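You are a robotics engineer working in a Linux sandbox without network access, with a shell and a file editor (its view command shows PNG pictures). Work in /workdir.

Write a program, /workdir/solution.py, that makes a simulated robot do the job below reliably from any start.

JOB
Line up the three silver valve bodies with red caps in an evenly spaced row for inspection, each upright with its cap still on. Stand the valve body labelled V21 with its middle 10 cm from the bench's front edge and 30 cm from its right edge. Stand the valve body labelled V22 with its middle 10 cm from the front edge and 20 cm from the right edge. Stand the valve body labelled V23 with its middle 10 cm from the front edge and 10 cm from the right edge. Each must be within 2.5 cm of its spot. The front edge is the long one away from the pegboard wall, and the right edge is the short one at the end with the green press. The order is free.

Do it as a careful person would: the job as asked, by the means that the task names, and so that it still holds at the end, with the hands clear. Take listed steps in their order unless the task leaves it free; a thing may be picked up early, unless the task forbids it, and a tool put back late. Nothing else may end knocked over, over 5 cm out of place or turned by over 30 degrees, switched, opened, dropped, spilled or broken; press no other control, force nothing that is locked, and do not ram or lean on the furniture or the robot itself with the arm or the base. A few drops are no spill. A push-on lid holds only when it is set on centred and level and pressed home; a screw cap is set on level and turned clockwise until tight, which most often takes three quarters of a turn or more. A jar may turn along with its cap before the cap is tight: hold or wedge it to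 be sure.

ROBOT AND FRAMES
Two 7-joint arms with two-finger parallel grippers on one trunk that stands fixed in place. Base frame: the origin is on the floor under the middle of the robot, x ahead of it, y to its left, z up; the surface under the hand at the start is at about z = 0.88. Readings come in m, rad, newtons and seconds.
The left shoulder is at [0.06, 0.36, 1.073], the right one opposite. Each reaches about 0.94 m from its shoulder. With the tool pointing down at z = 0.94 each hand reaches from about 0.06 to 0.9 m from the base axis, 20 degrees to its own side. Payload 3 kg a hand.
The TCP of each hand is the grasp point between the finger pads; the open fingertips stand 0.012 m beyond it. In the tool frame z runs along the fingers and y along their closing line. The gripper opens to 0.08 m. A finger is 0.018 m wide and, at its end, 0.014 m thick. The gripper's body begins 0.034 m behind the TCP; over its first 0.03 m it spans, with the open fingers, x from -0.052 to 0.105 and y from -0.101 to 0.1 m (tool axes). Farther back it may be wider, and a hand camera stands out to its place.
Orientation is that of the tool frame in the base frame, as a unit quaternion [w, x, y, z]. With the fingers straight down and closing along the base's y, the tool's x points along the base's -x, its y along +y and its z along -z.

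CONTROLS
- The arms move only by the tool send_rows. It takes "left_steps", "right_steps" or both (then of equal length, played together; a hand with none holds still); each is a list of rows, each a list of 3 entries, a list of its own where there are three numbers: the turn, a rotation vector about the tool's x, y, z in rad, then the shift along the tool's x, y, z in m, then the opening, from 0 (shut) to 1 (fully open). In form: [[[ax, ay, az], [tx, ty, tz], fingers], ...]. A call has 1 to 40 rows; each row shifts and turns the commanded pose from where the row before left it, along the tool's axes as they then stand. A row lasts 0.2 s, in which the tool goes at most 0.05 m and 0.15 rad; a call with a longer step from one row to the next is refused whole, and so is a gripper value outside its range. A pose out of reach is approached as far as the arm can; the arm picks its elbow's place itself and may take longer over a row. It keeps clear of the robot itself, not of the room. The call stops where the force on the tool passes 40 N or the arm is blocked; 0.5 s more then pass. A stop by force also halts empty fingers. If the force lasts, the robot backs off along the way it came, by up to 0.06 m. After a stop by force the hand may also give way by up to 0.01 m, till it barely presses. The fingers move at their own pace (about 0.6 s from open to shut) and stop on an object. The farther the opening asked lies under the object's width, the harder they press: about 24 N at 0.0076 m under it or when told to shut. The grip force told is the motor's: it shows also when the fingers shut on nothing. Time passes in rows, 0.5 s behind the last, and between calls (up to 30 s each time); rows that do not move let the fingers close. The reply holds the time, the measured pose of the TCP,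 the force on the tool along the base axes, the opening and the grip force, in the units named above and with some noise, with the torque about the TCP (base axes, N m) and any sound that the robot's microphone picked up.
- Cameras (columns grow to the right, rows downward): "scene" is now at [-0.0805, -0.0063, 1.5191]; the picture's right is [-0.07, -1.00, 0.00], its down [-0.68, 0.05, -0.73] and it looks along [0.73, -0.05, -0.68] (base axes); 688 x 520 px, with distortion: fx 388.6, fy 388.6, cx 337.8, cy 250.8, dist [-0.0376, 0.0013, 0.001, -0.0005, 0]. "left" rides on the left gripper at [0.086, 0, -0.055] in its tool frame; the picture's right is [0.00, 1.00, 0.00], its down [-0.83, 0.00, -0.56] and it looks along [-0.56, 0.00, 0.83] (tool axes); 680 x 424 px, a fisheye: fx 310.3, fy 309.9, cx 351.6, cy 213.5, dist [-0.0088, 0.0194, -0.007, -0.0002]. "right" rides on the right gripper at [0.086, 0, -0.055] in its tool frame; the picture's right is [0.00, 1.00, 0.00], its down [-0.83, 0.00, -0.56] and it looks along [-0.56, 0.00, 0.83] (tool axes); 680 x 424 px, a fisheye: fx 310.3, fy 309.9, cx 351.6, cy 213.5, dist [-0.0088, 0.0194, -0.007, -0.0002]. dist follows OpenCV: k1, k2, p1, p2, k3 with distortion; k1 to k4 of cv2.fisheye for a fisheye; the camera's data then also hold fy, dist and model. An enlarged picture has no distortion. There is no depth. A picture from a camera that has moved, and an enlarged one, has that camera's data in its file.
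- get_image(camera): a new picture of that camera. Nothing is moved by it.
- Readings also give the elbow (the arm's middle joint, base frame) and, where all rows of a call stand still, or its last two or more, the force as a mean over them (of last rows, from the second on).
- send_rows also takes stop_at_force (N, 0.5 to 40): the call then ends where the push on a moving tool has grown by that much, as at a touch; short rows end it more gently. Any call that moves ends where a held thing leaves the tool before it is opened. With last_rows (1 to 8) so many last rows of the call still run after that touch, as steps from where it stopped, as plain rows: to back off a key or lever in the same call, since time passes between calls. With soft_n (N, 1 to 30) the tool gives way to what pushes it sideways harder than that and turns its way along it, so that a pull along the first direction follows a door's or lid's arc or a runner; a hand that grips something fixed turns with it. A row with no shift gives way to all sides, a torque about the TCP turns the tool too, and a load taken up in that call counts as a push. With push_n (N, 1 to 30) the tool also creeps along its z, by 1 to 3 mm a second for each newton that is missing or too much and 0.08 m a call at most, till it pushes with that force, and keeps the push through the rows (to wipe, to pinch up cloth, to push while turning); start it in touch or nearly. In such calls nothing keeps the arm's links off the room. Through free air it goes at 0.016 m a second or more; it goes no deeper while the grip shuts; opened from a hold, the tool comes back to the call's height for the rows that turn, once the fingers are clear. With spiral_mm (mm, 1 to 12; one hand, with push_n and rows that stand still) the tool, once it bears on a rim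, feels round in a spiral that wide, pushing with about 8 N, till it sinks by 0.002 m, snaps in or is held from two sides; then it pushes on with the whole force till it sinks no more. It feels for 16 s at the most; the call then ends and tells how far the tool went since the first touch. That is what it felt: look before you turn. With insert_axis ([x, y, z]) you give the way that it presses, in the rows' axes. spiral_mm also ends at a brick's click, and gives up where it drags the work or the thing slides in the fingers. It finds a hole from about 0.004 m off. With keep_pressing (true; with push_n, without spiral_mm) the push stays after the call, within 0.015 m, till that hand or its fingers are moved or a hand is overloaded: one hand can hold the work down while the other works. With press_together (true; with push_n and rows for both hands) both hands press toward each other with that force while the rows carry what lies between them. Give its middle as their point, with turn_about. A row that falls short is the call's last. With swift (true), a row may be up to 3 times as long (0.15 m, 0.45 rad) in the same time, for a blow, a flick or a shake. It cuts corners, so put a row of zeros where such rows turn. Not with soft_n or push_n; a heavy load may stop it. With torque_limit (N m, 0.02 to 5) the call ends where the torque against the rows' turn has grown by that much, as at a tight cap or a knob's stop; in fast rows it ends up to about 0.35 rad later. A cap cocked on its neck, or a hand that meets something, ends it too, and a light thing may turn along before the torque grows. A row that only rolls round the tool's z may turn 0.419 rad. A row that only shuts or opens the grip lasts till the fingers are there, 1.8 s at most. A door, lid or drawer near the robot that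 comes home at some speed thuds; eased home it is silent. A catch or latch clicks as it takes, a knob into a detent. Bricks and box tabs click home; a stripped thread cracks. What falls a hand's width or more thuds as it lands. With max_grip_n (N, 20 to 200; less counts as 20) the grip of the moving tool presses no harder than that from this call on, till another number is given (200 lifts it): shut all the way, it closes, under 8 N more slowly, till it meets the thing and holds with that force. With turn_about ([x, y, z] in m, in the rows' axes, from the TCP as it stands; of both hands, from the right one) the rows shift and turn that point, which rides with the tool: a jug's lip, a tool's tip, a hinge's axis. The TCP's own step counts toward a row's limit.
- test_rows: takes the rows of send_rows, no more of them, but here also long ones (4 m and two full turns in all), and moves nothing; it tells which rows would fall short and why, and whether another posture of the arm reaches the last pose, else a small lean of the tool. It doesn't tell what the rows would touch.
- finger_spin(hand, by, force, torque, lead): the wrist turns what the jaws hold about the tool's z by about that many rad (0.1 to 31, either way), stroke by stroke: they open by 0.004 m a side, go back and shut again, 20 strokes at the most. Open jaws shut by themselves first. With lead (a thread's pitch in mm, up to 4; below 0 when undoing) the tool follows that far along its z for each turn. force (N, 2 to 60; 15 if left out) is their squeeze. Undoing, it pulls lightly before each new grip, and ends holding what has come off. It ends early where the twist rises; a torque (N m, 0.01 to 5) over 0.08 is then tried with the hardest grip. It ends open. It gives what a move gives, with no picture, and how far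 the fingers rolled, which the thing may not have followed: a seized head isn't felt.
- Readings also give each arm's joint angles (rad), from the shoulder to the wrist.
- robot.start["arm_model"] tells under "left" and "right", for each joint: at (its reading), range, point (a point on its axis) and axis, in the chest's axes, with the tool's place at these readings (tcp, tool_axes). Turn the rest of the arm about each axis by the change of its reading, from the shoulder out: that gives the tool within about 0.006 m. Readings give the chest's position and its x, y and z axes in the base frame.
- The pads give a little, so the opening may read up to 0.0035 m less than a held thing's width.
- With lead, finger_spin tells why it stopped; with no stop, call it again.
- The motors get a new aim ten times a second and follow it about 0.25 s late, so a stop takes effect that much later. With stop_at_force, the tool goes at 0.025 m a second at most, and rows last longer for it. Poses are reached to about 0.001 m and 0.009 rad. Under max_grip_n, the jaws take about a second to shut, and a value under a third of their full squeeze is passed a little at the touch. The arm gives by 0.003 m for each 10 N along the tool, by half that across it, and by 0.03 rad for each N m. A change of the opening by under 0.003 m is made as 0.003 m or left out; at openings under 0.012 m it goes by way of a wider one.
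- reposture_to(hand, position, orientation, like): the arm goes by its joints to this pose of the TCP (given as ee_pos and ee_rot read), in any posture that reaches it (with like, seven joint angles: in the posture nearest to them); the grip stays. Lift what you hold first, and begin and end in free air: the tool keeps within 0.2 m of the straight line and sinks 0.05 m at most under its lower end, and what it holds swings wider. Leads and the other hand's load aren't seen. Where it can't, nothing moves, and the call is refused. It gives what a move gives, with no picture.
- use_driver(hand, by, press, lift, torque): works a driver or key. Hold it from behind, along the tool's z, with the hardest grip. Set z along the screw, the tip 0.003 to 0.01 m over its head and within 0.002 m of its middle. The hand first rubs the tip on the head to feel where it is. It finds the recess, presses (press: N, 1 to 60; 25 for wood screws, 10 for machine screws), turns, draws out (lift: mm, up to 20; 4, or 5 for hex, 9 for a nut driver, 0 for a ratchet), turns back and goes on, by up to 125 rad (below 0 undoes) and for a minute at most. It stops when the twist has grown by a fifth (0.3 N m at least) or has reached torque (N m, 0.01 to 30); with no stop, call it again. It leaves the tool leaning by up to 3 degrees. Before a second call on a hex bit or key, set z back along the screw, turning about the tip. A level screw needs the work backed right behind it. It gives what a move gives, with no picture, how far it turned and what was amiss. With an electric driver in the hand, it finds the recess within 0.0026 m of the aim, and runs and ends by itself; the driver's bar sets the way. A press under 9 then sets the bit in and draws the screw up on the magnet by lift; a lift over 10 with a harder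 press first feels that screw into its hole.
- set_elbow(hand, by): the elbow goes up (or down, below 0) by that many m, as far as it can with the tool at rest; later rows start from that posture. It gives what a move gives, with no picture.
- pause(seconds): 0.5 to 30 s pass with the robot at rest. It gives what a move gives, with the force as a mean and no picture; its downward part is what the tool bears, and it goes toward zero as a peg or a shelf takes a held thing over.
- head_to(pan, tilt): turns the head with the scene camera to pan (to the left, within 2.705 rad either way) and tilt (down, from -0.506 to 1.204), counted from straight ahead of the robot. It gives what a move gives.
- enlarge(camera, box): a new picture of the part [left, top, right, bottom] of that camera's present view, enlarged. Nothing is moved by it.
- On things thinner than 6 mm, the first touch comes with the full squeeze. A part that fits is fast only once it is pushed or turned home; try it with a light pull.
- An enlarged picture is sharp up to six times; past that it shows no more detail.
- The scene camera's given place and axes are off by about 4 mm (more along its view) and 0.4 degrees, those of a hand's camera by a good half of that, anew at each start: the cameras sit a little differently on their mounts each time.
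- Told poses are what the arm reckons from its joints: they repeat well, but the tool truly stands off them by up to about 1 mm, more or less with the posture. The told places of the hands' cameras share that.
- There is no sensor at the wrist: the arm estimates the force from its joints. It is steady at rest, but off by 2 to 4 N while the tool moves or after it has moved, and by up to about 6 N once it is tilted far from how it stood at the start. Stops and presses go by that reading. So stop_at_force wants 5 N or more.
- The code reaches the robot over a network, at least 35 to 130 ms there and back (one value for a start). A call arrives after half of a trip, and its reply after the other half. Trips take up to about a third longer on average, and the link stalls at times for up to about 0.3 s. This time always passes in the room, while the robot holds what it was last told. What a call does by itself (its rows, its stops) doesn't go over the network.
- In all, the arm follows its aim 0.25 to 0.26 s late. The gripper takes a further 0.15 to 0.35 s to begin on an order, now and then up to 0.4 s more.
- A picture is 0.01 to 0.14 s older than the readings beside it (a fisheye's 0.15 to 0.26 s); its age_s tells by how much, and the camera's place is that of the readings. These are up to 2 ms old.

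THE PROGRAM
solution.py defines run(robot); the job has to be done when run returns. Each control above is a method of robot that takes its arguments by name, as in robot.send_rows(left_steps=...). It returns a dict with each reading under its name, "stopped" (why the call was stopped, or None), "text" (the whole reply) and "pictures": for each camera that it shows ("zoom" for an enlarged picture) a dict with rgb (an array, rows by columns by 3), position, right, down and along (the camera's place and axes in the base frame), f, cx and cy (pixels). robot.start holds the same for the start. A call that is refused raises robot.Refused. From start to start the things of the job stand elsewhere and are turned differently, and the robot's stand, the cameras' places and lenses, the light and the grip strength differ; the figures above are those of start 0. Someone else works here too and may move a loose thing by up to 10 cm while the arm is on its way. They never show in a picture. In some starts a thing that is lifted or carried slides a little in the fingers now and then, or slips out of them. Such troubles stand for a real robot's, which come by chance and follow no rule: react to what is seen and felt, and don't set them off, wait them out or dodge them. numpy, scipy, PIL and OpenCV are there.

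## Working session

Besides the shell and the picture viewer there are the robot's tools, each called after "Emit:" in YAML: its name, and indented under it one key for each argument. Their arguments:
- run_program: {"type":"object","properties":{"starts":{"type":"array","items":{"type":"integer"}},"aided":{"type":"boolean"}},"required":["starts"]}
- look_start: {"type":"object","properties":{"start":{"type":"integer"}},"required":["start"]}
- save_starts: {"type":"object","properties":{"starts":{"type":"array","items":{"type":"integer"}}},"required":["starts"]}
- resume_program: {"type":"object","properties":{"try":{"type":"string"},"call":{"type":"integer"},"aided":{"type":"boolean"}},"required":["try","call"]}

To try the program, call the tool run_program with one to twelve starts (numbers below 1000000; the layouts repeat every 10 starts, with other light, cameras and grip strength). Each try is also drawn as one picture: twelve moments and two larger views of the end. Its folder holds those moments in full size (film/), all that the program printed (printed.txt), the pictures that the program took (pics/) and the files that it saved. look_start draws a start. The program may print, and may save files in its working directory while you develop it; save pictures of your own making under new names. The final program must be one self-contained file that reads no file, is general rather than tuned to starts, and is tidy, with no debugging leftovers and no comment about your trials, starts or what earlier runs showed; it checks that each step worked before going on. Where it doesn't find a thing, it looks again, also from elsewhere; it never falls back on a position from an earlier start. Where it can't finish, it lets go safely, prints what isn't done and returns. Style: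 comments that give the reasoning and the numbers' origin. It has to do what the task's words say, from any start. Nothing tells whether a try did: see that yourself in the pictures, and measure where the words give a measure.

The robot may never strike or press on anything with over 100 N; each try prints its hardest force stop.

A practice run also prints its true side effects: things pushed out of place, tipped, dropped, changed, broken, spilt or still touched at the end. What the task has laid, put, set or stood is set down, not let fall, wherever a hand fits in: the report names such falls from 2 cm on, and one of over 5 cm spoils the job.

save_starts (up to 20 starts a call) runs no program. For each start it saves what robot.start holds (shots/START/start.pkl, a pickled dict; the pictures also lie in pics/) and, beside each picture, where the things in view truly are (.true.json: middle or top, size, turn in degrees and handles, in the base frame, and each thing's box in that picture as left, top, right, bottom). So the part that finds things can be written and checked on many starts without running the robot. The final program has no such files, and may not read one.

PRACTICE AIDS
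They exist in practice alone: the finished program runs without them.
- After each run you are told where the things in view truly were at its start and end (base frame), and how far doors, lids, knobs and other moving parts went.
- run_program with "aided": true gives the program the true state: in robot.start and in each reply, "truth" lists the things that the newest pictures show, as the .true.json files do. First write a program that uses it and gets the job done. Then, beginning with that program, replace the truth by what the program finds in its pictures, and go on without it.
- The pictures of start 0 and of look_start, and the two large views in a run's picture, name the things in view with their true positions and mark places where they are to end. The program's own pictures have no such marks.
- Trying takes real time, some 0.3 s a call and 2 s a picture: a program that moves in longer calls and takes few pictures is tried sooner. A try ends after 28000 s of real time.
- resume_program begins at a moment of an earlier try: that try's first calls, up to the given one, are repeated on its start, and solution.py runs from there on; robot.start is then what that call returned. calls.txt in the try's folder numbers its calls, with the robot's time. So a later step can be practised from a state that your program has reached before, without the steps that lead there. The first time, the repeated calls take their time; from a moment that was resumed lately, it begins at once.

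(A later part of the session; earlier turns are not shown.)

```bash
cd /workdir && sed -n 330,940p dev/main.py
```

```text
        face = colours(pic, grid(middle + 0.010 * UP - 0.018 * line, -2e-4 * UP, 2e-4 * line, 100, 180))
        face = cv2.GaussianBlur(face.mean(axis=-1), (0, 0), 1)
        for name, word in words.items():
            _, whole, _, (x, y) = cv2.minMaxLoc(cv2.matchTemplate(face, word, cv2.TM_CCOEFF_NORMED))
            digit = cv2.matchTemplate(face[y:y + 50, x + 80:x + 120], word[:, 80:120], cv2.TM_CCOEFF_NORMED)
            matches[name] = max(matches[name], (whole, digit.item()))
    best, second = sorted(SPOTS, key=lambda name: -matches[name][1])[:2]
    # Print matches its own name by over 0.9, a wrong digit by 0.2 less, and bare metal by 0.3.
    sure = min(matches[best]) > 0.8 and matches[best][1] > matches[second][1] + 0.1
    return best if sure else None


# ---------------------------------------------------------------------------------------------
# Finding the bench

@dataclass
class Bench:
    corner: np.ndarray  # where the front edge meets the right edge
    angle: float  # of the front edge, from the corner to the left

    def point(self, from_right, from_front):
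        return (self.corner + np.multiply.outer(from_right, heading(self.angle))
                + np.multiply.outer(from_front, heading(self.angle - np.pi / 2)))

    def measure(self, xy):
        """A place as (from the right edge, from the front edge)."""
        return (xy - self.corner) @ np.array([heading(self.angle), heading(self.angle - np.pi / 2)]).T

    def cells(self, step):
        """A grid over the part of the top that the arm can reach."""
        return self.point(*np.meshgrid(np.arange(0, 0.95, step), np.arange(0, 0.55, step), indexing="ij"))

    @property
    def front(self):
        """The direction in which the front edge faces."""
        return self.angle + np.pi / 2


def has_press(pic, bench):
    """Whether something green, of a press's size, stands along what is taken for the right edge."""
    step = 0.005
    top = colours(pic, above(bench.cells(step), 0))
    # The bare top, which fills most of the first 25 cm from the front edge, gives the light's tint.
    white = np.median(top[:120, :50], axis=(0, 1)) + 1
    r, g, b = np.moveaxis(top[:60] / white, -1, 0)
    return ((g > 1.15 * r) & (g > b)).sum() * step ** 2 > 0.005  # the press hides 0.013 m2 of it


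def find_corner(pic):
    """The bench's front right corner to about 2 cm, or None.

    In a plan view it is where a long edge (1 m of it is tried) and a short one (0.55 m) meet at a
    right angle, both lighter on the inside, with the green press along the short one.
    """
    step, n, middle = 0.005, 480, np.array([0.6, 0.0])
    plan = colours(pic, above(grid(middle - step * n / 2, [step, 0], [0, step], n, n), 0))
    light = cv2.GaussianBlur(np.log(plan.mean(axis=-1) + 10), (0, 0), 1)
    slope = np.dstack(np.gradient(light)) * ndimage.binary_erosion(plan.any(axis=-1), iterations=4)[..., None]
    slope /= np.linalg.norm(slope, axis=-1, keepdims=True) + 0.02
    candidates = []
    for angle in np.radians(np.arange(360)):
        left, back = heading(angle), heading(angle - np.pi / 2)
        axes = np.array([[back[1], left[1]], [back[0], left[0]]])
        warp = np.column_stack([axes, n / 2 - axes @ [n / 2, n / 2]])
        turned = cv2.warpAffine(slope, warp, (n, n), flags=cv2.INTER_LINEAR | cv2.WARP_INVERSE_MAP)
        backward, leftward = turned @ back, turned @ left
        long_edge, short_edge = (
            cv2.blur(across - abs(along), size, anchor=(0, 0), borderType=cv2.BORDER_CONSTANT)
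            for across, along, size in ((backward, leftward, (1, 200)), (leftward, backward, (110, 1))))
        _, score, _, (column, row) = cv2.minMaxLoc(np.minimum(long_edge, short_edge))
        candidates.append((score, Bench(middle + step * ((row - n / 2) * left + (column - n / 2) * back), angle)))
    # A clean edge scores 0.8; clutter that happens to line up, less than half of that.
    candidates.sort(key=lambda candidate: -candidate[0])
    return next((bench for score, bench in candidates if score > 0.45 and has_press(pic, bench)), None)


def fit_edge(strip, along, across):
    """The straight edge in a strip of colours, as (how clear it is, 0 to 1; offset; slope)."""
    change = ndimage.gaussian_filter(np.log(strip + 10), (0.7, 2.5, 0), order=(0, 1, 0))
    lightness = change.mean(axis=-1, keepdims=True)
    # The floor can be as light as the top, but is of another tint.
    strength = np.abs(lightness[..., 0]) + 2 * gap(change, lightness)
    strength /= strength + 4 * np.median(strength) + 1e-6
    columns, rows = np.indices((len(across), len(along)))
    lines = []
    for slope in np.arange(-0.06, 0.06, 0.002):
        line = [rows, columns + slope * along / (across[1] - across[0])]
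        votes = ndimage.map_coordinates(strength, line, order=1).mean(axis=1)
        lines.append((votes.max(), across[votes.argmax()], slope))
    return max(lines)


def refine_corner(pic, bench):
    """The corner from a picture taken over the top, where its side faces are hidden; or None."""
    across = np.arange(-0.05, 0.05, 0.0005)
    long, short = np.arange(0.03, 0.50, 0.005), np.arange(0.03, 0.28, 0.005)
    front_strip = colours(pic, above(bench.point(*np.broadcast_arrays(long[:, None], across)), 0))
    right_strip = colours(pic, above(bench.point(*np.broadcast_arrays(across, short[:, None])), 0))
    front_votes, front_offset, front_slope = fit_edge(front_strip, long, across)
    right_votes, right_offset, right_slope = fit_edge(right_strip, short, across)
    if min(front_votes, right_votes) < 0.5 or abs(front_slope + right_slope) > np.radians(2):
        return None
    return Bench(bench.point(right_offset, front_offset), bench.angle - front_slope)


# ---------------------------------------------------------------------------------------------
# Planning a carry

class BenchMap:
    """How far each place on the bench is from its edges and from things other than the valves."""

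    STEP = 0.005
    NEEDED = 0.045  # round a carried valve's middle: 36 mm to its corners, 40 mm to the fingers' backs
    WANTED = 0.075  # with a margin for the scene camera's error

    def __init__(self, bench, scene, valves, shift):
        """The valves are as the scene picture shows them; shift takes its places to the true ones."""
        self.bench, self.cells = bench, bench.cells(self.STEP)
        points = above(self.cells - shift, 0)
        # Things show at under 0.6 of the bare top's lightness, stains and soft shadows at over 0.75.
        light = colours(scene, points).min(axis=-1)
        taken = light < 0.67 * np.median(light[:120, :50])
        for valve in valves:
            body = np.vstack([valve.corners(0.012), ring_points(valve.xy, [(0.02, CAP_TOP)])])
            hidden = outline(scene, body).astype(np.uint8)
            taken &= colours({**scene, "rgb": hidden}, points) == 0
        taken = ndimage.binary_opening(taken, np.ones((2, 2)))  # what is thinner is flat too
        taken[[0, -1]] = taken[:, [0, -1]] = True
        self.free = ndimage.distance_transform_edt(~taken) * self.STEP

    def cell(self, xy):
        index = np.round(self.bench.measure(xy) / self.STEP).astype(int)
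        return tuple(np.clip(index, 0, np.subtract(self.free.shape, 1)))

    def room(self, others):
        return np.min([self.free] + [valve.distance(self.cells) for valve in others], axis=0)

    def landing(self, name):
        """The valve's spot; if something crowds it, the roomiest place within 15 mm of it."""
        spot = self.bench.point(*SPOTS[name])
        if self.free[self.cell(spot)] >= self.NEEDED:
            return spot
        near = gap(self.cells, spot) <= 0.015
        return self.cells[near][self.free[near].argmax()]

    def can_land(self, xy, others):
        """Another valve also has to leave room for the fingers to open."""
        return (self.free[self.cell(xy)] >= np.hypot(HALF_LENGTH, HALF_WIDTH)
                and all(valve.distance(xy) > 0.055 for valve in others))

    def parking(self, valve, others):
        """The nearest roomy place that is out of the row's way."""
        spots = self.bench.point(*np.array(list(SPOTS.values())).T)
        off_row = gap(self.cells[:, :, None], spots).min(axis=-1) > 0.10
        places = self.cells[off_row & (self.room(others) > 0.06) & (gap(self.cells, SHOULDER) < REACH)]
        return places[gap(places, valve.xy).argmin()] if len(places) else None

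    def route(self, start, goal, others):
        """A short way that keeps its distance: (points along it, lift, cost)."""
        room = self.room(others)
        toll = (1 + 20 * (np.maximum(self.WANTED - room, 0) / (self.WANTED - self.NEEDED)) ** 2).ravel()
        index = np.arange(room.size).reshape(room.shape)
        pairs = [(index[:-1], index[1:]), (index[:, :-1], index[:, 1:]),
                 (index[:-1, :-1], index[1:, 1:]), (index[:-1, 1:], index[1:, :-1])]
        a, b = (np.concatenate([pair[end].ravel() for pair in pairs]) for end in (0, 1))
        places = self.cells.reshape(-1, 2)
        graph = sparse.coo_matrix((gap(places[a], places[b]) * (toll[a] + toll[b]) / 2, (a, b)), (room.size,) * 2)
        costs, onward = dijkstra(graph, directed=False, indices=index[self.cell(goal)], return_predecessors=True)
        way = [index[self.cell(start)]]
        while onward[way[-1]] >= 0:
            way.append(onward[way[-1]])
        # Near its two ends the way is as tight as it happens to be.
        between = (gap(places[way], start) > 0.03) & (gap(places[way], goal) > 0.03)
        lift = HIGH_LIFT if (room.ravel()[way][between] < self.NEEDED).any() else LOW_LIFT
        return np.vstack([start, places[way[1:-1]], goal]), lift, costs[way[0]]


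def leg_ends(way):
    """Evenly spaced stops along a way, a leg apart at most, without its start."""
    lengths = np.concatenate([[0], np.cumsum(gap(way[1:], way[:-1]))])
    stops = np.linspace(0, lengths[-1], int(lengths[-1] / LEG) + 2)[1:]
    return np.column_stack([np.interp(stops, lengths, coordinate) for coordinate in way.T])


# ---------------------------------------------------------------------------------------------
# Moving

def tool_rotation(azimuth, pitch):
    """Fingers down with the camera toward the azimuth, then pitched to point toward that side."""
    return Rotation.from_euler("ZXY", [azimuth, np.pi, pitch])


def pitch_to_reach(xy, azimuth):
    """The least pitch that reaches a place. A pitch keeps the pads upright; a roll would not."""
    short = gap(xy, SHOULDER) - REACH
    if short <= 0:
        return 0.0
    outward = heading(azimuth) @ (xy - SHOULDER) / gap(xy, SHOULDER)
    return np.copysign(min(short / (REACH_PER_PITCH * abs(outward) + 1e-6), MAX_PITCH), outward)


def within_wrist_range(azimuth):
    """The same azimuth in the span that the last joint's limits leave, -40 to 280 degrees or so."""
    middle = np.radians(110)
    return middle + wrap(azimuth - middle)


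class Arm:
    def __init__(self, robot, side):
        self.robot, self.side, self.reading = robot, side, robot.start
        self.asked_opening = MAX_OPENING
        self.azimuth, self.pitch = self.angles()

    @property
    def position(self):
        return np.array(self.reading[self.side + "_ee_pos"])

    @property
    def height(self):
        return self.position[2] - BENCH_Z

    @property
    def rotation(self):
        return Rotation.from_quat(np.roll(self.reading[self.side + "_ee_rot"], -1))

    @property
    def opening(self):
        return self.reading[self.side + "_opening"]

    @property
    def squeeze(self):
        return self.reading[self.side + "_finger_force"]

    def angles(self):
        fingers, closing = self.rotation.apply([UP, [0, 1, 0]])
        azimuth = within_wrist_range(np.arctan2(closing[0], -closing[1]))
        return azimuth, np.arcsin(fingers[:2] @ heading(azimuth))

    def send(self, steps, **options):
        """Plays (turn, shift) steps, 40 to a call; False as soon as a call is stopped."""
        rows = [[list(map(float, turn)), list(map(float, shift)), self.asked_opening / MAX_OPENING]
                for turn, shift in steps]
        for first in range(0, len(rows), 40):
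            self.reading = self.robot.send_rows(**{self.side + "_steps": rows[first:first + 40]}, **options)
            if self.reading["stopped"]:
                return False
        return True

    def move(self, position, azimuth=None, pitch=None, step=0.03, stop_at=None):
        """Goes straight to a pose, `step` a row, turning on the way; True if it got there."""
        here, rotation = self.position, self.rotation
        start = np.array(self.angles())
        end = np.array([self.azimuth if azimuth is None else within_wrist_range(azimuth),
                        self.pitch if pitch is None else pitch])
        options = {}
        if stop_at:  # such moves go 5 mm in a row's time at most
            options["stop_at_force"], step = stop_at, min(step, 0.005)
        roll = (tool_rotation(*start).inv() * rotation).as_rotvec()  # taken out on the way
        turn = gap(end, start) + np.linalg.norm(roll)
        count = int(max(gap(position, here) / step, turn / min(0.12, 10 * step))) + 1
        steps = []
        for share in np.arange(1, count + 1) / count:
            after = tool_rotation(*(start + share * (end - start))) * Rotation.from_rotvec((1 - share) * roll)
            steps.append(((rotation.inv() * after).as_rotvec(), rotation.inv().apply((position - here) / count)))
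            rotation = after
        arrived = (self.send(steps, **options) and gap(self.position, position) < 0.006
                   and (rotation.inv() * self.rotation).magnitude() < 0.04)
        self.azimuth, self.pitch = end if arrived else self.angles()
        return arrived

    def set_height(self, height, **options):
        return self.move(above(self.position[:2], height), **options)

    def rise(self):
        """Straight up to where the hand can travel."""
        if self.height < HOVER_HEIGHT - 0.01:
            self.set_height(HOVER_HEIGHT, step=0.02)

    def set_opening(self, width):
        self.asked_opening = width
        return self.send([(np.zeros(3), np.zeros(3))])

    def leave_start(self):
        """The hand may begin close to the press: it feels its way up, and then up and back."""
        self.move(self.position + [0, 0, 0.07], stop_at=BUMP)
        self.move(np.array([self.position[0] - 0.1, self.position[1], 1.28]), stop_at=BUMP)

    def park(self):
        """Beside its own shoulder, out of the other arm's way and of the scene camera's view."""
        if self.side == "right":
            way = [([0.33, -0.33, 1.28], np.pi), ([0.22, -0.55, 1.25], np.radians(150))]
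        else:
            way = [([0.35, 0.55, 1.25], np.pi)]
        for position, azimuth in way:
            self.move(np.array(position), azimuth, 0.0, step=0.04)


# ---------------------------------------------------------------------------------------------
# The job

class Job:
    # Pan and tilt: the bench ahead in the middle of the picture, then to either side of that.
    HEAD_POSES = [(0.05, 0.75), (0.45, 0.7), (-0.35, 0.7), (0.05, 1.0)]

    def __init__(self, robot):
        self.robot, self.arm = robot, Arm(robot, "left")
        self.bench = self.map = None
        self.valves = []
        self.shift = np.zeros(2)  # from the scene camera's places to the hand camera's
        self.holding = False
        self.misses = 0  # failed grips in a row

    # Looking

    def picture(self, camera):
        if camera != "scene":
            self.robot.pause(seconds=0.5)  # a hand's picture is up to 0.26 s older than its pose
        return self.robot.get_image(camera=camera)["pictures"][camera]

    def read_valve(self, camera, pic, xy):
        """The valve near xy from an enlarged picture, with its name if the label can be read."""
        pixels = project(pic, above(xy, 0.04) + 0.07 * np.vstack([np.eye(3), -np.eye(3)]))
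        half = np.ptp(pixels, axis=0).max() / 2
        corners = project(pic, above(xy, 0.04)) + np.array([[-half], [half]])
        box = np.clip(corners, 0, pic["rgb"].shape[1::-1]).astype(int).ravel().tolist()
        zoom = self.robot.enlarge(camera=camera, box=box)["pictures"]["zoom"]
        valve = fit_valve(zoom, xy)
        return valve and replace(valve, name=read_label(zoom, valve))

    def remember(self, valve):
        """Keeps what the hand camera has measured, in place of any earlier sighting of it."""
        old = nearest(self.valves, valve.xy)
        valve = replace(valve, by_hand=True, name=valve.name or (old and old.name))
        self.valves = [replace(other, name=None) if other.name == valve.name else other
                       for other in self.valves if other is not old] + [valve]
        return valve

    def view_from_above(self, from_right, from_front):
        """A picture straight down from 0.32 m, which spans the whole row and the edges by it."""
        pitch = np.radians(30)  # takes up most of the camera's own slant
        camera = above(self.bench.point(from_right, from_front), 0.32)
        position = camera - tool_rotation(self.bench.front, pitch).apply(HAND_CAMERA)
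        self.arm.move(position, self.bench.front, pitch, step=0.04)
        return self.picture("left")

    def valves_in(self, pic):
        found = (fit_valve(pic, xy) for xy in find_caps(pic, self.bench))
        return [valve for valve in found if valve]

    def find_bench(self):
        for pan, tilt in self.HEAD_POSES:
            self.robot.head_to(pan=pan, tilt=tilt)
            self.bench = find_corner(self.picture("scene"))
            if self.bench:
                break
        else:
            raise Stuck("the bench's corner was not found")
        for place in ((0.20, 0.08), (0.15, 0.12), (0.26, 0.06)):
            pic = self.view_from_above(*place)
            bench = refine_corner(pic, self.bench)
            if bench:
                self.bench = bench
                for valve in self.valves_in(pic):
                    self.remember(valve)
                return
        raise Stuck("the bench's edges could not be measured")

    def survey(self):
        """Finds the valves and maps the bench anew, with the arm out of the picture."""
        self.arm.park()
        scene = self.picture("scene")
        seen = (self.read_valve("scene", scene, xy) for xy in find_caps(scene, self.bench))
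        seen = [valve for valve in seen if valve]

        # The scene camera is off by up to 2 cm; valves that the hand has measured tell by how much.
        measured = [valve for valve in self.valves if valve.by_hand]
        pairs = [(valve, nearest(measured, valve.xy + self.shift)) for valve in seen]
        errors = [known.xy - valve.xy for valve, known in pairs if known]
        if errors:
            self.shift = np.median(errors, axis=0)
        self.map = BenchMap(self.bench, scene, seen, self.shift)

        earlier, self.valves = self.valves, []
        read_now = {valve.name for valve in seen}
        for valve, known in pairs:
            old = known or nearest(earlier, valve.xy + self.shift)
            name = valve.name or (old.name if old and old.name not in read_now else None)
            self.valves.append(replace(known or replace(valve, xy=valve.xy + self.shift), name=name))

        for from_right in (0.2, 0.45, 0.7):  # whatever is missing is sought from above
            if len(self.valves) < len(SPOTS):
                for valve in self.valves_in(self.view_from_above(from_right, 0.16)):
                    self.remember(replace(valve, name=getattr(nearest(earlier, valve.xy), "name", None)))
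        self.name_valves()

    def examine(self, xy, azimuth):
        """Hovers by a place and measures the valve there: (it or None, whether any has moved)."""
        place = xy + 0.03 * heading(azimuth)  # stood off, the camera has the label at 20 degrees
        self.arm.move(above(place, HOVER_HEIGHT), azimuth, pitch_to_reach(place, azimuth), step=0.04)
        pic = self.picture("left")
        # Twice as far as a valve may have been moved; beyond that the view is too flat to measure.
        found = [valve for valve in self.valves_in(pic) if gap(valve.xy, xy) < 0.2]
        moved = [valve for valve in found if not nearest(self.valves, valve.xy)]
        for valve in moved:
            self.remember(valve)
        valve = nearest(found, xy)
        return valve and self.remember(self.read_valve("left", pic, valve.xy) or valve), bool(moved)

    def name_valves(self):
        """Reads the labels that the scene camera can't see; the last name goes by elimination."""
        def unused():
            return [name for name in SPOTS if all(valve.name != name for valve in self.valves)]

        def by_elimination():
            return len(self.valves) == len(SPOTS) and len(unused()) == 1

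        for valve in [valve for valve in self.valves if not valve.name]:
            near_end = self.toward_front(valve.yaw)
            for azimuth in (near_end, near_end + np.pi):
                if valve and not valve.name and not by_elimination():
                    azimuth = np.clip(within_wrist_range(azimuth), np.radians(-35), np.radians(250))
                    valve, _ = self.examine(valve.xy, azimuth)
        if by_elimination():
            next(valve for valve in self.valves if not valve.name).name = unused()[0]

    # Deciding

    def toward_front(self, axis):
        """Of the two ways along an axis, the one that leads toward the front edge."""
        return self.bench.front + wrap(axis - self.bench.front, np.pi)

    def others(self, valve):
        return [other for other in self.valves if other is not valve]

    def misplaced(self):
        return [valve for valve in self.valves
                if valve.name and gap(valve.xy, self.map.landing(valve.name)) > ON_SPOT]

    def next_move(self):
        """(valve, goal): the first move of the order that has the roomiest ways, or None."""
        plans = []
        for order in itertools.permutations(self.misplaced()):
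            standing, placed, cost = list(self.valves), [], 0.0
            for valve in order:
                goal, others = self.map.landing(valve.name), [v for v in standing if v is not valve]
                if self.map.can_land(goal, others):
                    cost += self.map.route(valve.xy, goal, others)[2]
                    standing = others + [Valve(goal, self.bench.front)]
                    placed.append((valve, goal))
            if placed:
                plans.append((-len(placed), cost, placed[0]))
        if plans:
            return min(plans, key=lambda plan: plan[:2])[2]
        # They stand on each other's spots: one has to step aside.
        for waiting in self.misplaced():
            goal = self.map.landing(waiting.name)
            for valve in self.others(waiting):
                if self.map.can_land(goal, []) and not self.map.can_land(goal, [valve]):
                    parking = self.map.parking(valve, self.others(valve))
                    return None if parking is None else (valve, parking)
        return None

    def choose_grip(self, valve):
        """(azimuth, width): across the block's width, unless only its length has room for fingers."""
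        def finger_room(grip):
            azimuth, width = grip
            fingers = valve.xy + np.outer([-1, 1], (width / 2 + 0.019) * heading(azimuth + np.pi / 2))
            return min([0.018] + [other.distance(fingers).min() for other in self.others(valve)])

        grips = [(self.toward_front(valve.yaw), 2 * HALF_WIDTH),
                 (self.toward_front(valve.yaw + np.pi / 2), 2 * HALF_LENGTH)]
        # After two misses something unseen is likely in the fingers' way: the other grip has a turn.
        return sorted(grips, key=finger_room, reverse=True)[self.misses // 2 % 2]

    # Handling

    def pick(self, valve, azimuth, width):
        """Comes down round the block and grips it; False, with open fingers, if a check fails."""
        arm, pitch = self.arm, pitch_to_reach(valve.xy, azimuth)
        # 12 mm a side, three times the hand camera's error, and no wider for the neighbours' sake.
        arm.asked_opening = min(width + 0.024, MAX_OPENING)
        for height, force in ((CLEAR_HEIGHT, BUMP), (GRIP_HEIGHT, TOUCH)):
            arm.move(above(valve.xy, height), azimuth, pitch, stop_at=force)
            if gap(arm.position, above(valve.xy, height)) > 0.004:
                return False
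            if not cap_is_at(self.picture("left"), valve.xy):
                return False
        # 9 mm under the width is the full squeeze, yet the fingers can never close on the cap.
        self.holding = True
        arm.set_opening(width - 0.009)
        if abs(arm.opening - width) > 0.003:
            self.release()
        return self.holding

    def carry(self, way, lift, azimuth):
        """Takes the held valve along the way; False where it meets something or the grip changes."""
        arm, height, stops = self.arm, GRIP_HEIGHT + lift, leg_ends(way)
        width, squeeze = arm.opening, arm.squeeze
        azimuths = np.linspace(arm.azimuth, within_wrist_range(azimuth), len(stops) + 1)[1:]
        if not arm.set_height(height, step=0.005):
            return False
        for xy, turned in zip(stops, azimuths):
            # Where it slides off the block, the fingers close onto the boss, which is 2 mm narrower.
            if abs(arm.opening - width) > 0.0012 or arm.squeeze < squeeze / 2:
                return False
            if not arm.move(above(xy, height), turned, stop_at=BUMP):
                return False
        return True

    def set_down(self):
        """Lowers the hand till the valve stands; False if it met something higher than the bench."""
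        arm = self.arm
        for _ in range(4):
            if arm.opening < arm.asked_opening + 0.003:  # nothing is between the fingers
                return True
            before = arm.height
            arm.set_height(GRIP_HEIGHT - 0.004, stop_at=TOUCH)
            # An early touch may be noise: it counts once it is felt twice at the same height.
            if arm.height < GRIP_HEIGHT + 0.003 or arm.height > before - 0.002:
                break
        # A valve that has slid down to its boss meets the bench up to 25 mm early.
        return arm.height < GRIP_HEIGHT + 0.026

    def release(self):
        self.arm.set_opening(min(self.arm.opening + 0.026, MAX_OPENING))
        self.holding = False

    def relocate(self, valve, goal):
        """One try at standing a valve on the goal. Whatever comes of it, the hand ends over it."""
        arm, name = self.arm, valve.name
        valve, moved = self.examine(valve.xy, self.choose_grip(valve)[0])
        if moved or not valve or valve.name != name:
            print(f"{name}: things are not as they were seen; looking again")
            return
        if gap(valve.xy, goal) <= ON_SPOT:
            return
        azimuth, width = self.choose_grip(valve)
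        way, lift, _ = self.map.route(valve.xy, goal, self.others(valve))
        if not self.pick(valve, azimuth, width):
            print(f"{name}: no good grip; looking again")
            self.misses += 1
            arm.rise()
            return
        self.misses = 0
        # It ends square to the row, with the end that faced the front most facing it fully.
        if not self.carry(way, lift, azimuth + self.bench.front - self.toward_front(valve.yaw)):
            print(f"{name}: it slipped or met something on the way")
        if not self.set_down():
            print(f"{name}: something is under it; taking it back")
            self.carry(np.array([arm.position[:2], way[0]]), HIGH_LIFT, azimuth)
            self.set_down()
        self.release()
        valve.xy, valve.by_hand = arm.position[:2], False
        arm.rise()
        self.examine(valve.xy, arm.azimuth)

    def row_is_right(self):
        """The last check, from above: all three upright, capped and on their spots."""
        found = self.valves_in(self.view_from_above(SPOTS["V22"][0], 0.08))
        found = [self.remember(valve) for valve in found]
        return {valve.name for valve in found} >= set(SPOTS) and not self.misplaced()

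    def work(self):
        for arm in (self.arm, Arm(self.robot, "right")):
            arm.leave_start()
            arm.park()
        self.find_bench()
        checked, failed_checks = False, 0
        for _ in range(MAX_ROUNDS):
            self.survey()
            move = self.next_move()
            if move:
                self.relocate(*move)
                checked = False
            elif checked:  # and with the arms parked since, nothing has changed
                return
            else:
                checked = self.row_is_right()
                failed_checks += not checked
                if failed_checks == 4:
                    raise Stuck("a valve was not found upright and capped, or its spot is not free")
        raise Stuck("too many tries")

    def let_go(self):
        """Leaves nothing in the hand, and the hand clear of the bench."""
        if self.holding:
            self.set_down()
            self.release()
        self.arm.rise()

    def report(self):
        for name, spot in SPOTS.items():
            valve = next((valve for valve in self.valves if valve.name == name), None)
            if valve is None:
                print(f"{name}: NOT DONE, not found upright with its cap on")
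                continue
            place = self.bench.measure(valve.xy)
            state = "in place" if gap(place, spot) <= 0.02 else "NOT DONE"
            print(f"{name}: {state}, {100 * place[0]:.1f} cm from the right edge, {100 * place[1]:.1f} from the front")


def run(robot):
    job = Job(robot)
    try:
        job.work()
    except (Stuck, robot.Refused) as reason:
        print(f"Stopped: {reason}")
    finally:
        job.let_go()
    job.report()
```

```bash
cd /workdir && ls runs | tail -20 && head -20 runs/010_start207/calls.txt && cat dev/dbg.py
```

```text
008_start110
008_start111
008_start112
008_start113
009_start0
009_start1
009_start2
009_start3
010_start200
010_start201
010_start202
010_start203
010_start204
010_start205
010_start206
010_start207
010_start208
010_start209
010_start211
010_start215
1 3.5 s send_rows
2 10.1 s send_rows
3 12.8 s send_rows
4 16.4 s send_rows
5 23.3 s send_rows
6 24.5 s send_rows
7 27.2 s send_rows
8 28.2 s head_to
9 28.3 s get_image
10 33.1 s send_rows
11 34.2 s pause
12 34.2 s get_image
13 38.6 s send_rows
14 38.7 s get_image
15 38.7 s enlarge
16 39.1 s enlarge
17 39.5 s enlarge
18 39.7 s enlarge
19 43.3 s send_rows
20 44.3 s pause


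# ---- development wrapper ----
_run = run
class _Log:
    def __init__(self, robot):
        self._r = robot; self.start = robot.start; self.Refused = robot.Refused; self.f = open("log.txt", "w"); self.n = 0
    def __getattr__(self, name):
        fn = getattr(self._r, name)
        def call(**kw):
            r = fn(**kw); self.n += 1
            if name in ("send_rows", "pause"):
                rows = kw.get("left_steps") or []
                self.f.write("%d t=%.1f %s n=%d ask=%.4f pos=%s open=%.4f grip=%.1f F=%s T=%s %s %s\n" % (self.n, r["time"], name, len(rows), rows[-1][2] * 0.08 if rows else -1,
                    np.round(r["left_ee_pos"], 4), r["left_opening"], r["left_finger_force"], np.round(r["left_wrist_force"], 1), np.round(r["left_wrist_torque"], 2), r["stopped"] or "", r.get("sound") or ""))
                if rows and rows[-1][2] < 0.45 and PICS:
                    p = self._r.get_image(camera="left"); self.n += 1
                    V = [t for t in p.get("truth", []) if t["name"] == "dispensing valve body"]
                    if V:
                        t = min(V, key=lambda t: gap(t["centre"], r["left_ee_pos"]))
                        self.f.write("      valve - tcp %s yaw %s %s\n" % (np.round(np.subtract(t["centre"], r["left_ee_pos"]) * 1000, 1), t["yaw"], {k: v for k, v in t.items() if k not in ("name", "centre", "yaw", "box", "size")}))
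                self.f.flush()
            return r
        return call
PICS = True
def run(robot):
    _run(_Log(robot))
```

```bash
cd /workdir && cat > solution.py <<'E'
def run(robot):
    print(robot.start["text"][:1500])
    robot.head_to(pan=-0.5, tilt=0.55)
    robot.get_image(camera="scene")
    robot.get_image(camera="right")
E
```

```text
(no output)
```

Emit:
resume_program:
  try: "010_start207"
  call: 6

```text
start 207: the program ran to its end; ended at 26 s after 3 calls; force stops 0; side effects: none; picture: runs/011_start207/film.png
truly, at the start (base frame, m): dispensing valve body middle [0.516, -0.092, 0.916], turned -115.0 degrees; workbench top top [1.153, 0.403, 0.88], turned -135.0 degrees; dispensing valve body middle [0.573, 0.078, 0.916], turned -165.0 degrees; dispensing valve body middle [0.615, -0.035, 0.916], turned -135.0 degrees; dust cap middle [0.573, 0.078, 0.948], turned -165.0 degrees; bronze bush middle [0.435, -0.258, 0.912], slid to 0.0 (shut 0.0, open 0.01); press ram middle [0.583, -0.308, 1.043], slid to 0.0 (shut 0.0, open 0.026); stem guide block middle [0.435, -0.258, 0.895], turned -141.0 degrees; bronze bush middle [0.499, -0.202, 0.912], slid to 0.0 (shut 0.0, open 0.01); stem guide block middle [0.499, -0.202, 0.895], turned -127.0 degrees; dust cap middle [0.516, -0.092, 0.948], turned -115.0 degrees; press lever middle [0.585, -0.388, 1.164], turned to -0.0 degrees (shut 0.0, open 105.0); dust cap middle [0.615, -0.035, 0.948], turned -135.0 degrees; vent button middle [0.719, -0.194, 0.932], slid to -0.0 (shut 0.0, open 0.003); hex key middle [0.795, 0.095, 0.881], turned -130.0 degrees; test button middle [0.764, -0.149, 0.932], slid to -0.0 (shut 0.0, open 0.003)
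truly, at the end (base frame, m): dispensing valve body middle [0.516, -0.092, 0.916], turned -115.0 degrees; workbench top top [1.153, 0.403, 0.88], turned -135.0 degrees; dispensing valve body middle [0.573, 0.078, 0.916], turned -165.0 degrees; dispensing valve body middle [0.615, -0.035, 0.916], turned -135.0 degrees; press lever middle [0.585, -0.388, 1.164], turned to -0.0 degrees (shut 0.0, open 105.0); press ram middle [0.583, -0.308, 1.043], slid to 0.0 (shut 0.0, open 0.026); bronze bush middle [0.435, -0.258, 0.912], slid to 0.0 (shut 0.0, open 0.01); stem guide block middle [0.435, -0.258, 0.895], turned -141.0 degrees; bronze bush middle [0.499, -0.202, 0.912], slid to 0.0 (shut 0.0, open 0.01); stem guide block middle [0.499, -0.202, 0.895], turned -127.0 degrees; dust cap middle [0.516, -0.092, 0.948], turned -115.0 degrees
truly, parts that move: bronze bush slides from 0 (shut) to 10 (open) mm: 0 at the start, 0 to 0 on the way, 0 at the end; press ram slides from 0 (shut) to 26 (open) mm: 0 at the start, 0 to 0 on the way, 0 at the end; press lever turns from 0 (shut) to 105 (open) degrees: -0 at the start, -0 to -0 on the way, -0 at the end; vent button slides from 0 (shut) to 3 (open) mm: -0 at the start, -0 to -0 on the way, -0 at the end; test button slides from 0 (shut) to 3 (open) mm: -0 at the start, -0 to -0 on the way, -0 at the end; pressure regulator knob turns from 0 (shut) to 270 (open) degrees: 0 at the start, 0 to 0 on the way, 0 at the end
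time: 24.5
left_ee_pos: [0.3494, 0.5501, 1.2504]
left_ee_rot: [0.001, 0.001, 1.0, 0.0]
left_wrist_force: [1.3, -0.6, -1.1]
left_wrist_torque: [0.05, 0.0, 0.02]
left_opening: 0.08
left_finger_force: 0.0
left_joint angles: [0.161, -0.771, -0.475, 2.206, -0.325, 1.644, -0.218]
left_elbow: [-0.099, 0.424, 1.3509]
right_ee_pos: [0.3291, -0.33, 1.28]
right_ee_rot: [0.0, 0.002, 1.0, 0.002]
right_wrist_force: [0.0, 1.8, 0.7]
right_wrist_torque: [-0.29, 0.1, 0.24]
right_opening: 0.08
right_finger_force: 0.1
right_joint angles: [0.194, -0.852, -0.045, 2.258, -0.031, 1.733, 0.162]
right_elbow: [-0.119, -0.3991, 1.3431]
right joints allow a turn about the tool's z of: [3.84, -5.585]
chest position: [0.0001, -0.0, 1.073]
chest axes: [[1.0, 0.0, -0.0001], [0.0, 1.0, -0.0001], [0.0001, 0.0001, 1.0]]
head pan, tilt: [0.0, 0.724]
```

```bash
cd /workdir && cat > dev/dbg2.py <<'E'


# ---- development wrapper ----
_run = run
class _Log:
    def __init__(self, robot):
        self._r = robot; self.start = robot.start; self.Refused = robot.Refused; self.f = open("log.txt", "w"); self.n = 0
    def __getattr__(self, name):
        fn = getattr(self._r, name)
        def call(**kw):
            r = fn(**kw); self.n += 1
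            if name in ("send_rows", "pause"):
                side = "right" if kw.get("right_steps") else "left"
                rows = kw.get(side + "_steps") or []
                line = "%d t=%.1f %s %s n=%d ask=%.4f pos=%s open=%.4f grip=%.1f F=%s T=%s %s %s\n" % (self.n, r["time"], name, side, len(rows), rows[-1][2] * 0.08 if rows else -1,
                    np.round(r[side + "_ee_pos"], 4), r[side + "_opening"], r[side + "_finger_force"], np.round(r[side + "_wrist_force"], 1), np.round(r[side + "_wrist_torque"], 2), r["stopped"] or "", r.get("sound") or "")
                self.f.write(line)
                if r["stopped"] and np.linalg.norm(r[side + "_wrist_force"]) > 0:
                    self.f.write("   TEXT " + r["text"][:400].replace("\n", " | ") + "\n")
                self.f.flush()
            return r
        return call
def run(robot):
    _run(_Log(robot))
E
cat dev/main.py dev/dbg2.py > solution.py
```

```text
(no output)
```

Emit:
run_program:
  starts: [207]

```text
start 207: the program ran to its end; ended at 291 s after 202 calls; force stops 0; side effects: none; picture: runs/012_start207/film.png
truly, at the start (base frame, m): dispensing valve body middle [0.516, -0.092, 0.916], turned -115.0 degrees; workbench top top [1.153, 0.403, 0.88], turned -135.0 degrees; dispensing valve body middle [0.573, 0.078, 0.916], turned -165.0 degrees; dispensing valve body middle [0.615, -0.035, 0.916], turned -135.0 degrees; dust cap middle [0.573, 0.078, 0.948], turned -165.0 degrees; bronze bush middle [0.435, -0.258, 0.912], slid to 0.0 (shut 0.0, open 0.01); press ram middle [0.583, -0.308, 1.043], slid to 0.0 (shut 0.0, open 0.026); stem guide block middle [0.435, -0.258, 0.895], turned -141.0 degrees; bronze bush middle [0.499, -0.202,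 0.912], slid to 0.0 (shut 0.0, open 0.01); stem guide block middle [0.499, -0.202, 0.895], turned -127.0 degrees; dust cap middle [0.516, -0.092, 0.948], turned -115.0 degrees; press lever middle [0.585, -0.388, 1.164], turned to -0.0 degrees (shut 0.0, open 105.0); dust cap middle [0.615, -0.035, 0.948], turned -135.0 degrees; vent button middle [0.719, -0.194, 0.932], slid to -0.0 (shut 0.0, open 0.003); hex key middle [0.795, 0.095, 0.881], turned -130.0 degrees; test button middle [0.764, -0.149, 0.932], slid to -0.0 (shut 0.0, open 0.003)
truly, at the end (base frame, m): dispensing valve body middle [0.46, 0.035, 0.916], turned -135.0 degrees; workbench top top [1.153, 0.403, 0.88], turned -135.0 degrees; dispensing valve body middle [0.388, -0.034, 0.916], turned -135.0 degrees; dispensing valve body middle [0.319, -0.106, 0.916], turned -135.0 degrees; press lever middle [0.585, -0.388, 1.164], turned to -0.0 degrees (shut 0.0, open 105.0)
truly, parts that move: bronze bush slides from 0 (shut) to 10 (open) mm: 0 at the start, 0 to 0 on the way, 0 at the end; press ram slides from 0 (shut) to 26 (open) mm: 0 at the start, 0 to 0 on the way, 0 at the end; press lever turns from 0 (shut) to 105 (open) degrees: -0 at the start, -0 to -0 on the way, -0 at the end; vent button slides from 0 (shut) to 3 (open) mm: -0 at the start, -0 to -0 on the way, -0 at the end; test button slides from 0 (shut) to 3 (open) mm: -0 at the start, -0 to -0 on the way, -0 at the end; pressure regulator knob turns from 0 (shut) to 270 (open) degrees: 0 at the start, 0 to 0 on the way, 0 at the end; tester power switch turns from -25 (shut) to 25 (open) degrees: -25 at the start, -25 to -25 on the way, -25 at the end; top tool cabinet drawer slides from 0 (shut) to 475 (open) mm: 0 at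 the start, 0 to 0 on the way, 0 at the end
V23: it slipped or met something on the way
V22: it slipped or met something on the way
V22: it slipped or met something on the way
V21: in place, 29.5 cm from the right edge, 9.9 from the front
V22: in place, 19.7 cm from the right edge, 9.8 from the front
V23: in place, 9.9 cm from the right edge, 10.0 from the front
```

```bash
cd /workdir && ls runs/012_start207 && head -12 runs/012_start207/log.txt && grep -c . runs/012_start207/log.txt && grep -v "^   TEXT" runs/012_start207/log.txt | grep -E "stop|force|block|left the" | cut -c1-260; diff <(cut -d' ' -f1-4 runs/010_start207/calls.txt) <(cut -d' ' -f1-4 runs/012_start207/calls.txt) | head -20; cat runs/010_start207/printed.txt
```

```text
calls.txt
film
film.png
log.txt
pics
printed.txt
solution.py
1 t=3.5 send_rows left n=15 ask=0.0800 pos=[0.5188 0.1428 1.1704] open=0.0800 grip=0.0 F=[-0.9 -2.2 -0.2] T=[ 0.34 -0.09 -0.08]  
2 t=10.1 send_rows left n=30 ask=0.0800 pos=[0.4202 0.143  1.281 ] open=0.0800 grip=0.2 F=[ 0.8 -1.8 -1.7] T=[ 0.28  0.08 -0.06]  
3 t=12.8 send_rows left n=11 ask=0.0800 pos=[0.3488 0.5504 1.2503] open=0.0800 grip=0.1 F=[ 3.5 -1.7 -0.7] T=[ 0.2   0.27 -0.07]  
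4 t=16.4 send_rows right n=15 ask=0.0800 pos=[ 0.4213 -0.2405  1.1561] open=0.0800 grip=0.0 F=[0.8 1.  0.4] T=[-0.09  0.09 -0.11]  
5 t=23.3 send_rows right n=32 ask=0.0800 pos=[ 0.3225 -0.241   1.2803] open=0.0800 grip=0.1 F=[ 1.9  0.1 -1.1] T=[0.05 0.45 0.09]  
6 t=24.5 send_rows right n=3 ask=0.0800 pos=[ 0.329  -0.3298  1.2799] open=0.0800 grip=0.2 F=[0.  1.8 0.7] T=[-0.29  0.1   0.24]  
7 t=27.2 send_rows right n=7 ask=0.0800 pos=[ 0.2223 -0.5495  1.2511] open=0.0800 grip=0.1 F=[0.1 0.  0.3] T=[0.02 0.04 0.03]  
10 t=33.0 send_rows left n=16 ask=0.0800 pos=[ 0.399  -0.0361  1.107 ] open=0.0800 grip=0.0 F=[ 0.  -0.6  0.7] T=[ 0.11 -0.06 -0.03]  
11 t=34.1 pause left n=0 ask=-1.0000 pos=[ 0.3994 -0.036   1.1067] open=0.0800 grip=0.0 F=[-0.8 -0.7  0.3] T=[ 0.06 -0.23 -0.06]  
13 t=39.1 send_rows left n=16 ask=0.0800 pos=[0.3482 0.5489 1.2509] open=0.0800 grip=0.0 F=[-0.8 -0.7  0.6] T=[ 0.08 -0.06  0.01]  
19 t=45.0 send_rows left n=17 ask=0.0800 pos=[ 0.4866 -0.0793  1.0888] open=0.0800 grip=0.2 F=[-0.7 -2.9  0.4] T=[ 0.34 -0.05 -0.06]  
20 t=46.1 pause left n=0 ask=-1.0000 pos=[ 0.4865 -0.0792  1.0888] open=0.0800 grip=0.0 F=[-0.7 -2.8  0.2] T=[ 0.35 -0.03 -0.06]  
128
37 t=72.9 send_rows left n=7 ask=0.0290 pos=[0.4626 0.0324 0.926 ] open=0.0378 grip=30.3 F=[ 0.3 -1.  -2.9] T=[0.1  0.   0.05] stopped in row 7 (left hand): the force on the tool changed by as much as was asked; the commanded pose now lies on the row's line, a
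71 t=120.5 send_rows left n=6 ask=0.0290 pos=[ 0.351  -0.1086  0.9556] open=0.0288 grip=0.0 F=[ 1.9  0.5 -0.6] T=[ 0.    0.18 -0.03] stopped in row 6 (left hand): the held thing left the tool; the commanded pose is now the measured one 
97 t=156.8 send_rows left n=7 ask=0.0290 pos=[ 0.3219 -0.109   0.9259] open=0.0378 grip=30.9 F=[ 1.3 -1.  -2.4] T=[ 0.14  0.08 -0.08] stopped in row 7 (left hand): the force on the tool changed by as much as was asked; the commanded pose now lies on the row's 
124 t=191.8 send_rows left n=6 ask=0.0290 pos=[ 0.5693 -0.0076  0.9556] open=0.0288 grip=0.0 F=[ 0.8  0.3 -1.5] T=[-0.01  0.1  -0.05] stopped in row 6 (left hand): the held thing left the tool; the commanded pose is now the measured one 
150 t=225.0 send_rows left n=6 ask=0.0290 pos=[ 0.5305 -0.0473  0.956 ] open=0.0290 grip=0.7 F=[ 0.8 -0.6  1. ] T=[ 0.03  0.23 -0.04] stopped in row 6 (left hand): the held thing left the tool; the commanded pose is now the measured one 
181 t=268.4 send_rows left n=7 ask=0.0290 pos=[ 0.3916 -0.038   0.9274] open=0.0378 grip=30.4 F=[ 0.3 -0.8 -1.8] T=[ 0.2  -0.14  0.11] stopped in row 7 (left hand): the force on the tool changed by as much as was asked; the commanded pose now lies on the row's
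10,205c10,202
< 10 33.1 s send_rows
< 11 34.2 s pause
< 12 34.2 s get_image
< 13 38.6 s send_rows
< 14 38.7 s get_image
< 15 38.7 s enlarge
< 16 39.1 s enlarge
< 17 39.5 s enlarge
< 18 39.7 s enlarge
< 19 43.3 s send_rows
< 20 44.3 s pause
< 21 44.5 s get_image
< 22 45.0 s enlarge
< 23 50.1 s send_rows
< 24 51.1 s pause
< 25 51.2 s get_image
< 26 54.3 s send_rows
< 27 55.4 s pause
< 28 55.5 s get_image
V22: it slipped or met something on the way
V21: it slipped or met something on the way
V21: it slipped or met something on the way
V21: in place, 29.4 cm from the right edge, 9.9 from the front
V22: in place, 19.7 cm from the right edge, 9.8 from the front
V23: in place, 10.0 cm from the right edge, 9.9 from the front
```

```bash
cd /workdir && awk '{printf "%s %.1f %s d=%.1f\n", $1,$2,$4,$2-p; p=$2}' runs/010_start207/calls.txt | paste - - - - | column -t | cut -c1-200; ls runs/010_start207/pics | head -100 | tr '\n' ' '
```

```text
000_left.json 000_left.png 000_right.json 000_right.png 000_scene.json 000_scene.png 012_scene.json 012_scene.png 016_left.json 016_left.png 018_scene.json 018_scene.png 019_zoom.json 019_zoom.png 020_zoom.json 020_zoom.png 021_zoom.json 021_zoom.png 022_zoom.json 022_zoom.png 026_left.json 026_left.png 027_zoom.json 027_zoom.png 031_left.json 031_left.png 035_left.json 035_left.png 046_left.json 046_left.png 047_zoom.json 047_zoom.png 049_scene.json 049_scene.png 050_zoom.json 050_zoom.png 051_zoom.json 051_zoom.png 052_zoom.json 052_zoom.png 053_zoom.json 053_zoom.png 057_left.json 057_left.png 058_zoom.json 058_zoom.png 062_left.json 062_left.png 066_left.json 066_left.png 077_left.json 077_left.png 079_scene.json 079_scene.png 080_zoom.json 080_zoom.png 081_zoom.json 081_zoom.png 082_zoom.json 082_zoom.png 083_zoom.json 083_zoom.png 087_left.json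 087_left.png 088_zoom.json 088_zoom.png 092_left.json 092_left.png 095_left.json 095_left.png 116_left.json 116_left.png 117_zoom.json 117_zoom.png 119_scene.json 119_scene.png 120_zoom.json 120_zoom.png 121_zoom.json 121_zoom.png 122_zoom.json 122_zoom.png 123_zoom.json 123_zoom.png 126_left.json 126_left.png 127_zoom.json 127_zoom.png 131_left.json 131_left.png 134_left.json 134_left.png 144_left.json 144_left.png 145_zoom.json 145_zoom.png 148_scene.json 148_scene.png 149_zoom.json 149_zoom.png bash: column: command not found
```

```bash
cd /workdir && awk '{s=$4; sub("send_rows","S",s); sub("get_image","img",s); sub("enlarge","enl",s); sub("pause","p",s); printf "%s:%s(%.1f) ", $1,s,$2-p; p=$2}' runs/010_start207/calls.txt | fold -w 200
```

```text
1:S(3.5) 2:S(6.6) 3:S(2.7) 4:S(3.6) 5:S(6.9) 6:S(1.2) 7:S(2.7) 8:head_to(1.0) 9:img(0.1) 10:S(4.8) 11:p(1.1) 12:img(0.0) 13:S(4.4) 14:img(0.1) 15:enl(0.0) 16:enl(0.4) 17:enl(0.4) 18:enl(0.2) 19:S(3.6)
 20:p(1.0) 21:img(0.2) 22:enl(0.5) 23:S(5.1) 24:p(1.0) 25:img(0.1) 26:S(3.1) 27:p(1.1) 28:img(0.1) 29:S(1.1) 30:S(2.4) 31:S(1.3) 32:S(0.9) 33:S(1.2) 34:S(2.1) 35:S(0.9) 36:p(1.1) 37:img(0.0) 38:enl(0.
3) 39:S(3.7) 40:img(0.0) 41:enl(0.1) 42:enl(0.4) 43:enl(0.3) 44:enl(0.2) 45:S(4.9) 46:p(1.0) 47:img(0.1) 48:enl(0.4) 49:S(5.9) 50:p(1.0) 51:img(0.1) 52:S(3.1) 53:p(1.1) 54:img(0.1) 55:S(1.3) 56:S(2.0)
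 57:S(1.6) 58:S(1.2) 59:S(0.9) 60:S(1.9) 61:S(1.5) 62:p(1.1) 63:img(0.0) 64:S(4.2) 65:img(0.0) 66:enl(0.1) 67:enl(0.4) 68:enl(0.3) 69:enl(0.2) 70:S(4.3) 71:p(1.0) 72:img(0.1) 73:enl(0.3) 74:S(5.8) 75:
p(1.0) 76:img(0.1) 77:S(3.1) 78:p(1.1) 79:img(0.0) 80:S(1.2) 81:S(1.9) 82:S(1.8) 83:S(1.7) 84:S(1.8) 85:S(1.7) 86:S(1.7) 87:S(1.8) 88:S(1.7) 89:S(1.8) 90:S(2.0) 91:S(1.0) 92:S(1.1) 93:S(2.2) 94:S(0.7)
 95:p(1.0) 96:img(0.1) 97:enl(0.3) 98:S(3.9) 99:img(0.1) 100:enl(0.1) 101:enl(0.4) 102:enl(0.4) 103:enl(0.3) 104:S(4.2) 105:p(1.1) 106:img(0.0) 107:enl(0.5) 108:S(5.0) 109:p(1.1) 110:img(0.0) 111:S(3.
4) 112:p(1.1) 113:img(0.1) 114:S(1.2) 115:S(2.2) 116:S(1.4) 117:S(1.1) 118:S(1.1) 119:S(2.1) 120:S(0.8) 121:p(1.0) 122:img(0.1) 123:enl(0.4) 124:S(5.0) 125:img(0.0) 126:enl(0.1) 127:enl(0.4) 128:enl(0
.3) 129:enl(0.3) 130:S(4.8) 131:p(1.1) 132:img(0.0) 133:enl(0.4) 134:S(6.0) 135:p(1.1) 136:img(0.0) 137:S(3.2) 138:p(1.1) 139:img(0.0) 140:S(1.4) 141:S(1.7) 142:S(1.8) 143:S(1.7) 144:S(1.8) 145:S(1.7)
 146:S(1.7) 147:S(2.2) 148:S(1.3) 149:S(2.4) 150:S(0.7) 151:p(1.1) 152:img(0.0) 153:enl(0.5) 154:S(3.6) 155:img(0.1) 156:enl(0.1) 157:enl(0.3) 158:enl(0.4) 159:enl(0.3) 160:S(3.8) 161:p(1.1) 162:img(0
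.0) 163:enl(0.3) 164:S(5.3) 165:p(1.0) 166:img(0.1) 167:S(3.3) 168:p(1.1) 169:img(0.0) 170:S(1.2) 171:S(1.7) 172:S(1.8) 173:S(1.9) 174:S(1.8) 175:S(1.7) 176:S(1.8) 177:S(1.7) 178:S(1.8) 179:S(1.7) 180
:S(1.7) 181:S(1.8) 182:S(1.7) 183:S(1.8) 184:S(2.1) 185:S(1.2) 186:S(2.3) 187:S(0.8) 188:p(1.0) 189:img(0.0) 190:enl(0.5) 191:S(4.5) 192:img(0.0) 193:enl(0.1) 194:enl(0.4) 195:enl(0.3) 196:enl(0.4) 19
7:S(3.7) 198:p(1.1) 199:img(0.0) 200:S(4.2) 201:img(0.0) 202:enl(0.1) 203:enl(0.4) 204:enl(0.3) 205:enl(0.4) 
```

```bash
cd /workdir && cat > solution.py <<'E'
def run(robot):
    s = robot.start
    print("STOPPED:", s["stopped"])
    print({k: s[k] for k in ("time", "left_ee_pos", "left_wrist_force", "left_wrist_torque", "left_opening", "left_finger_force")})
    robot.get_image(camera="left")
E
```

```text
(no output)
```

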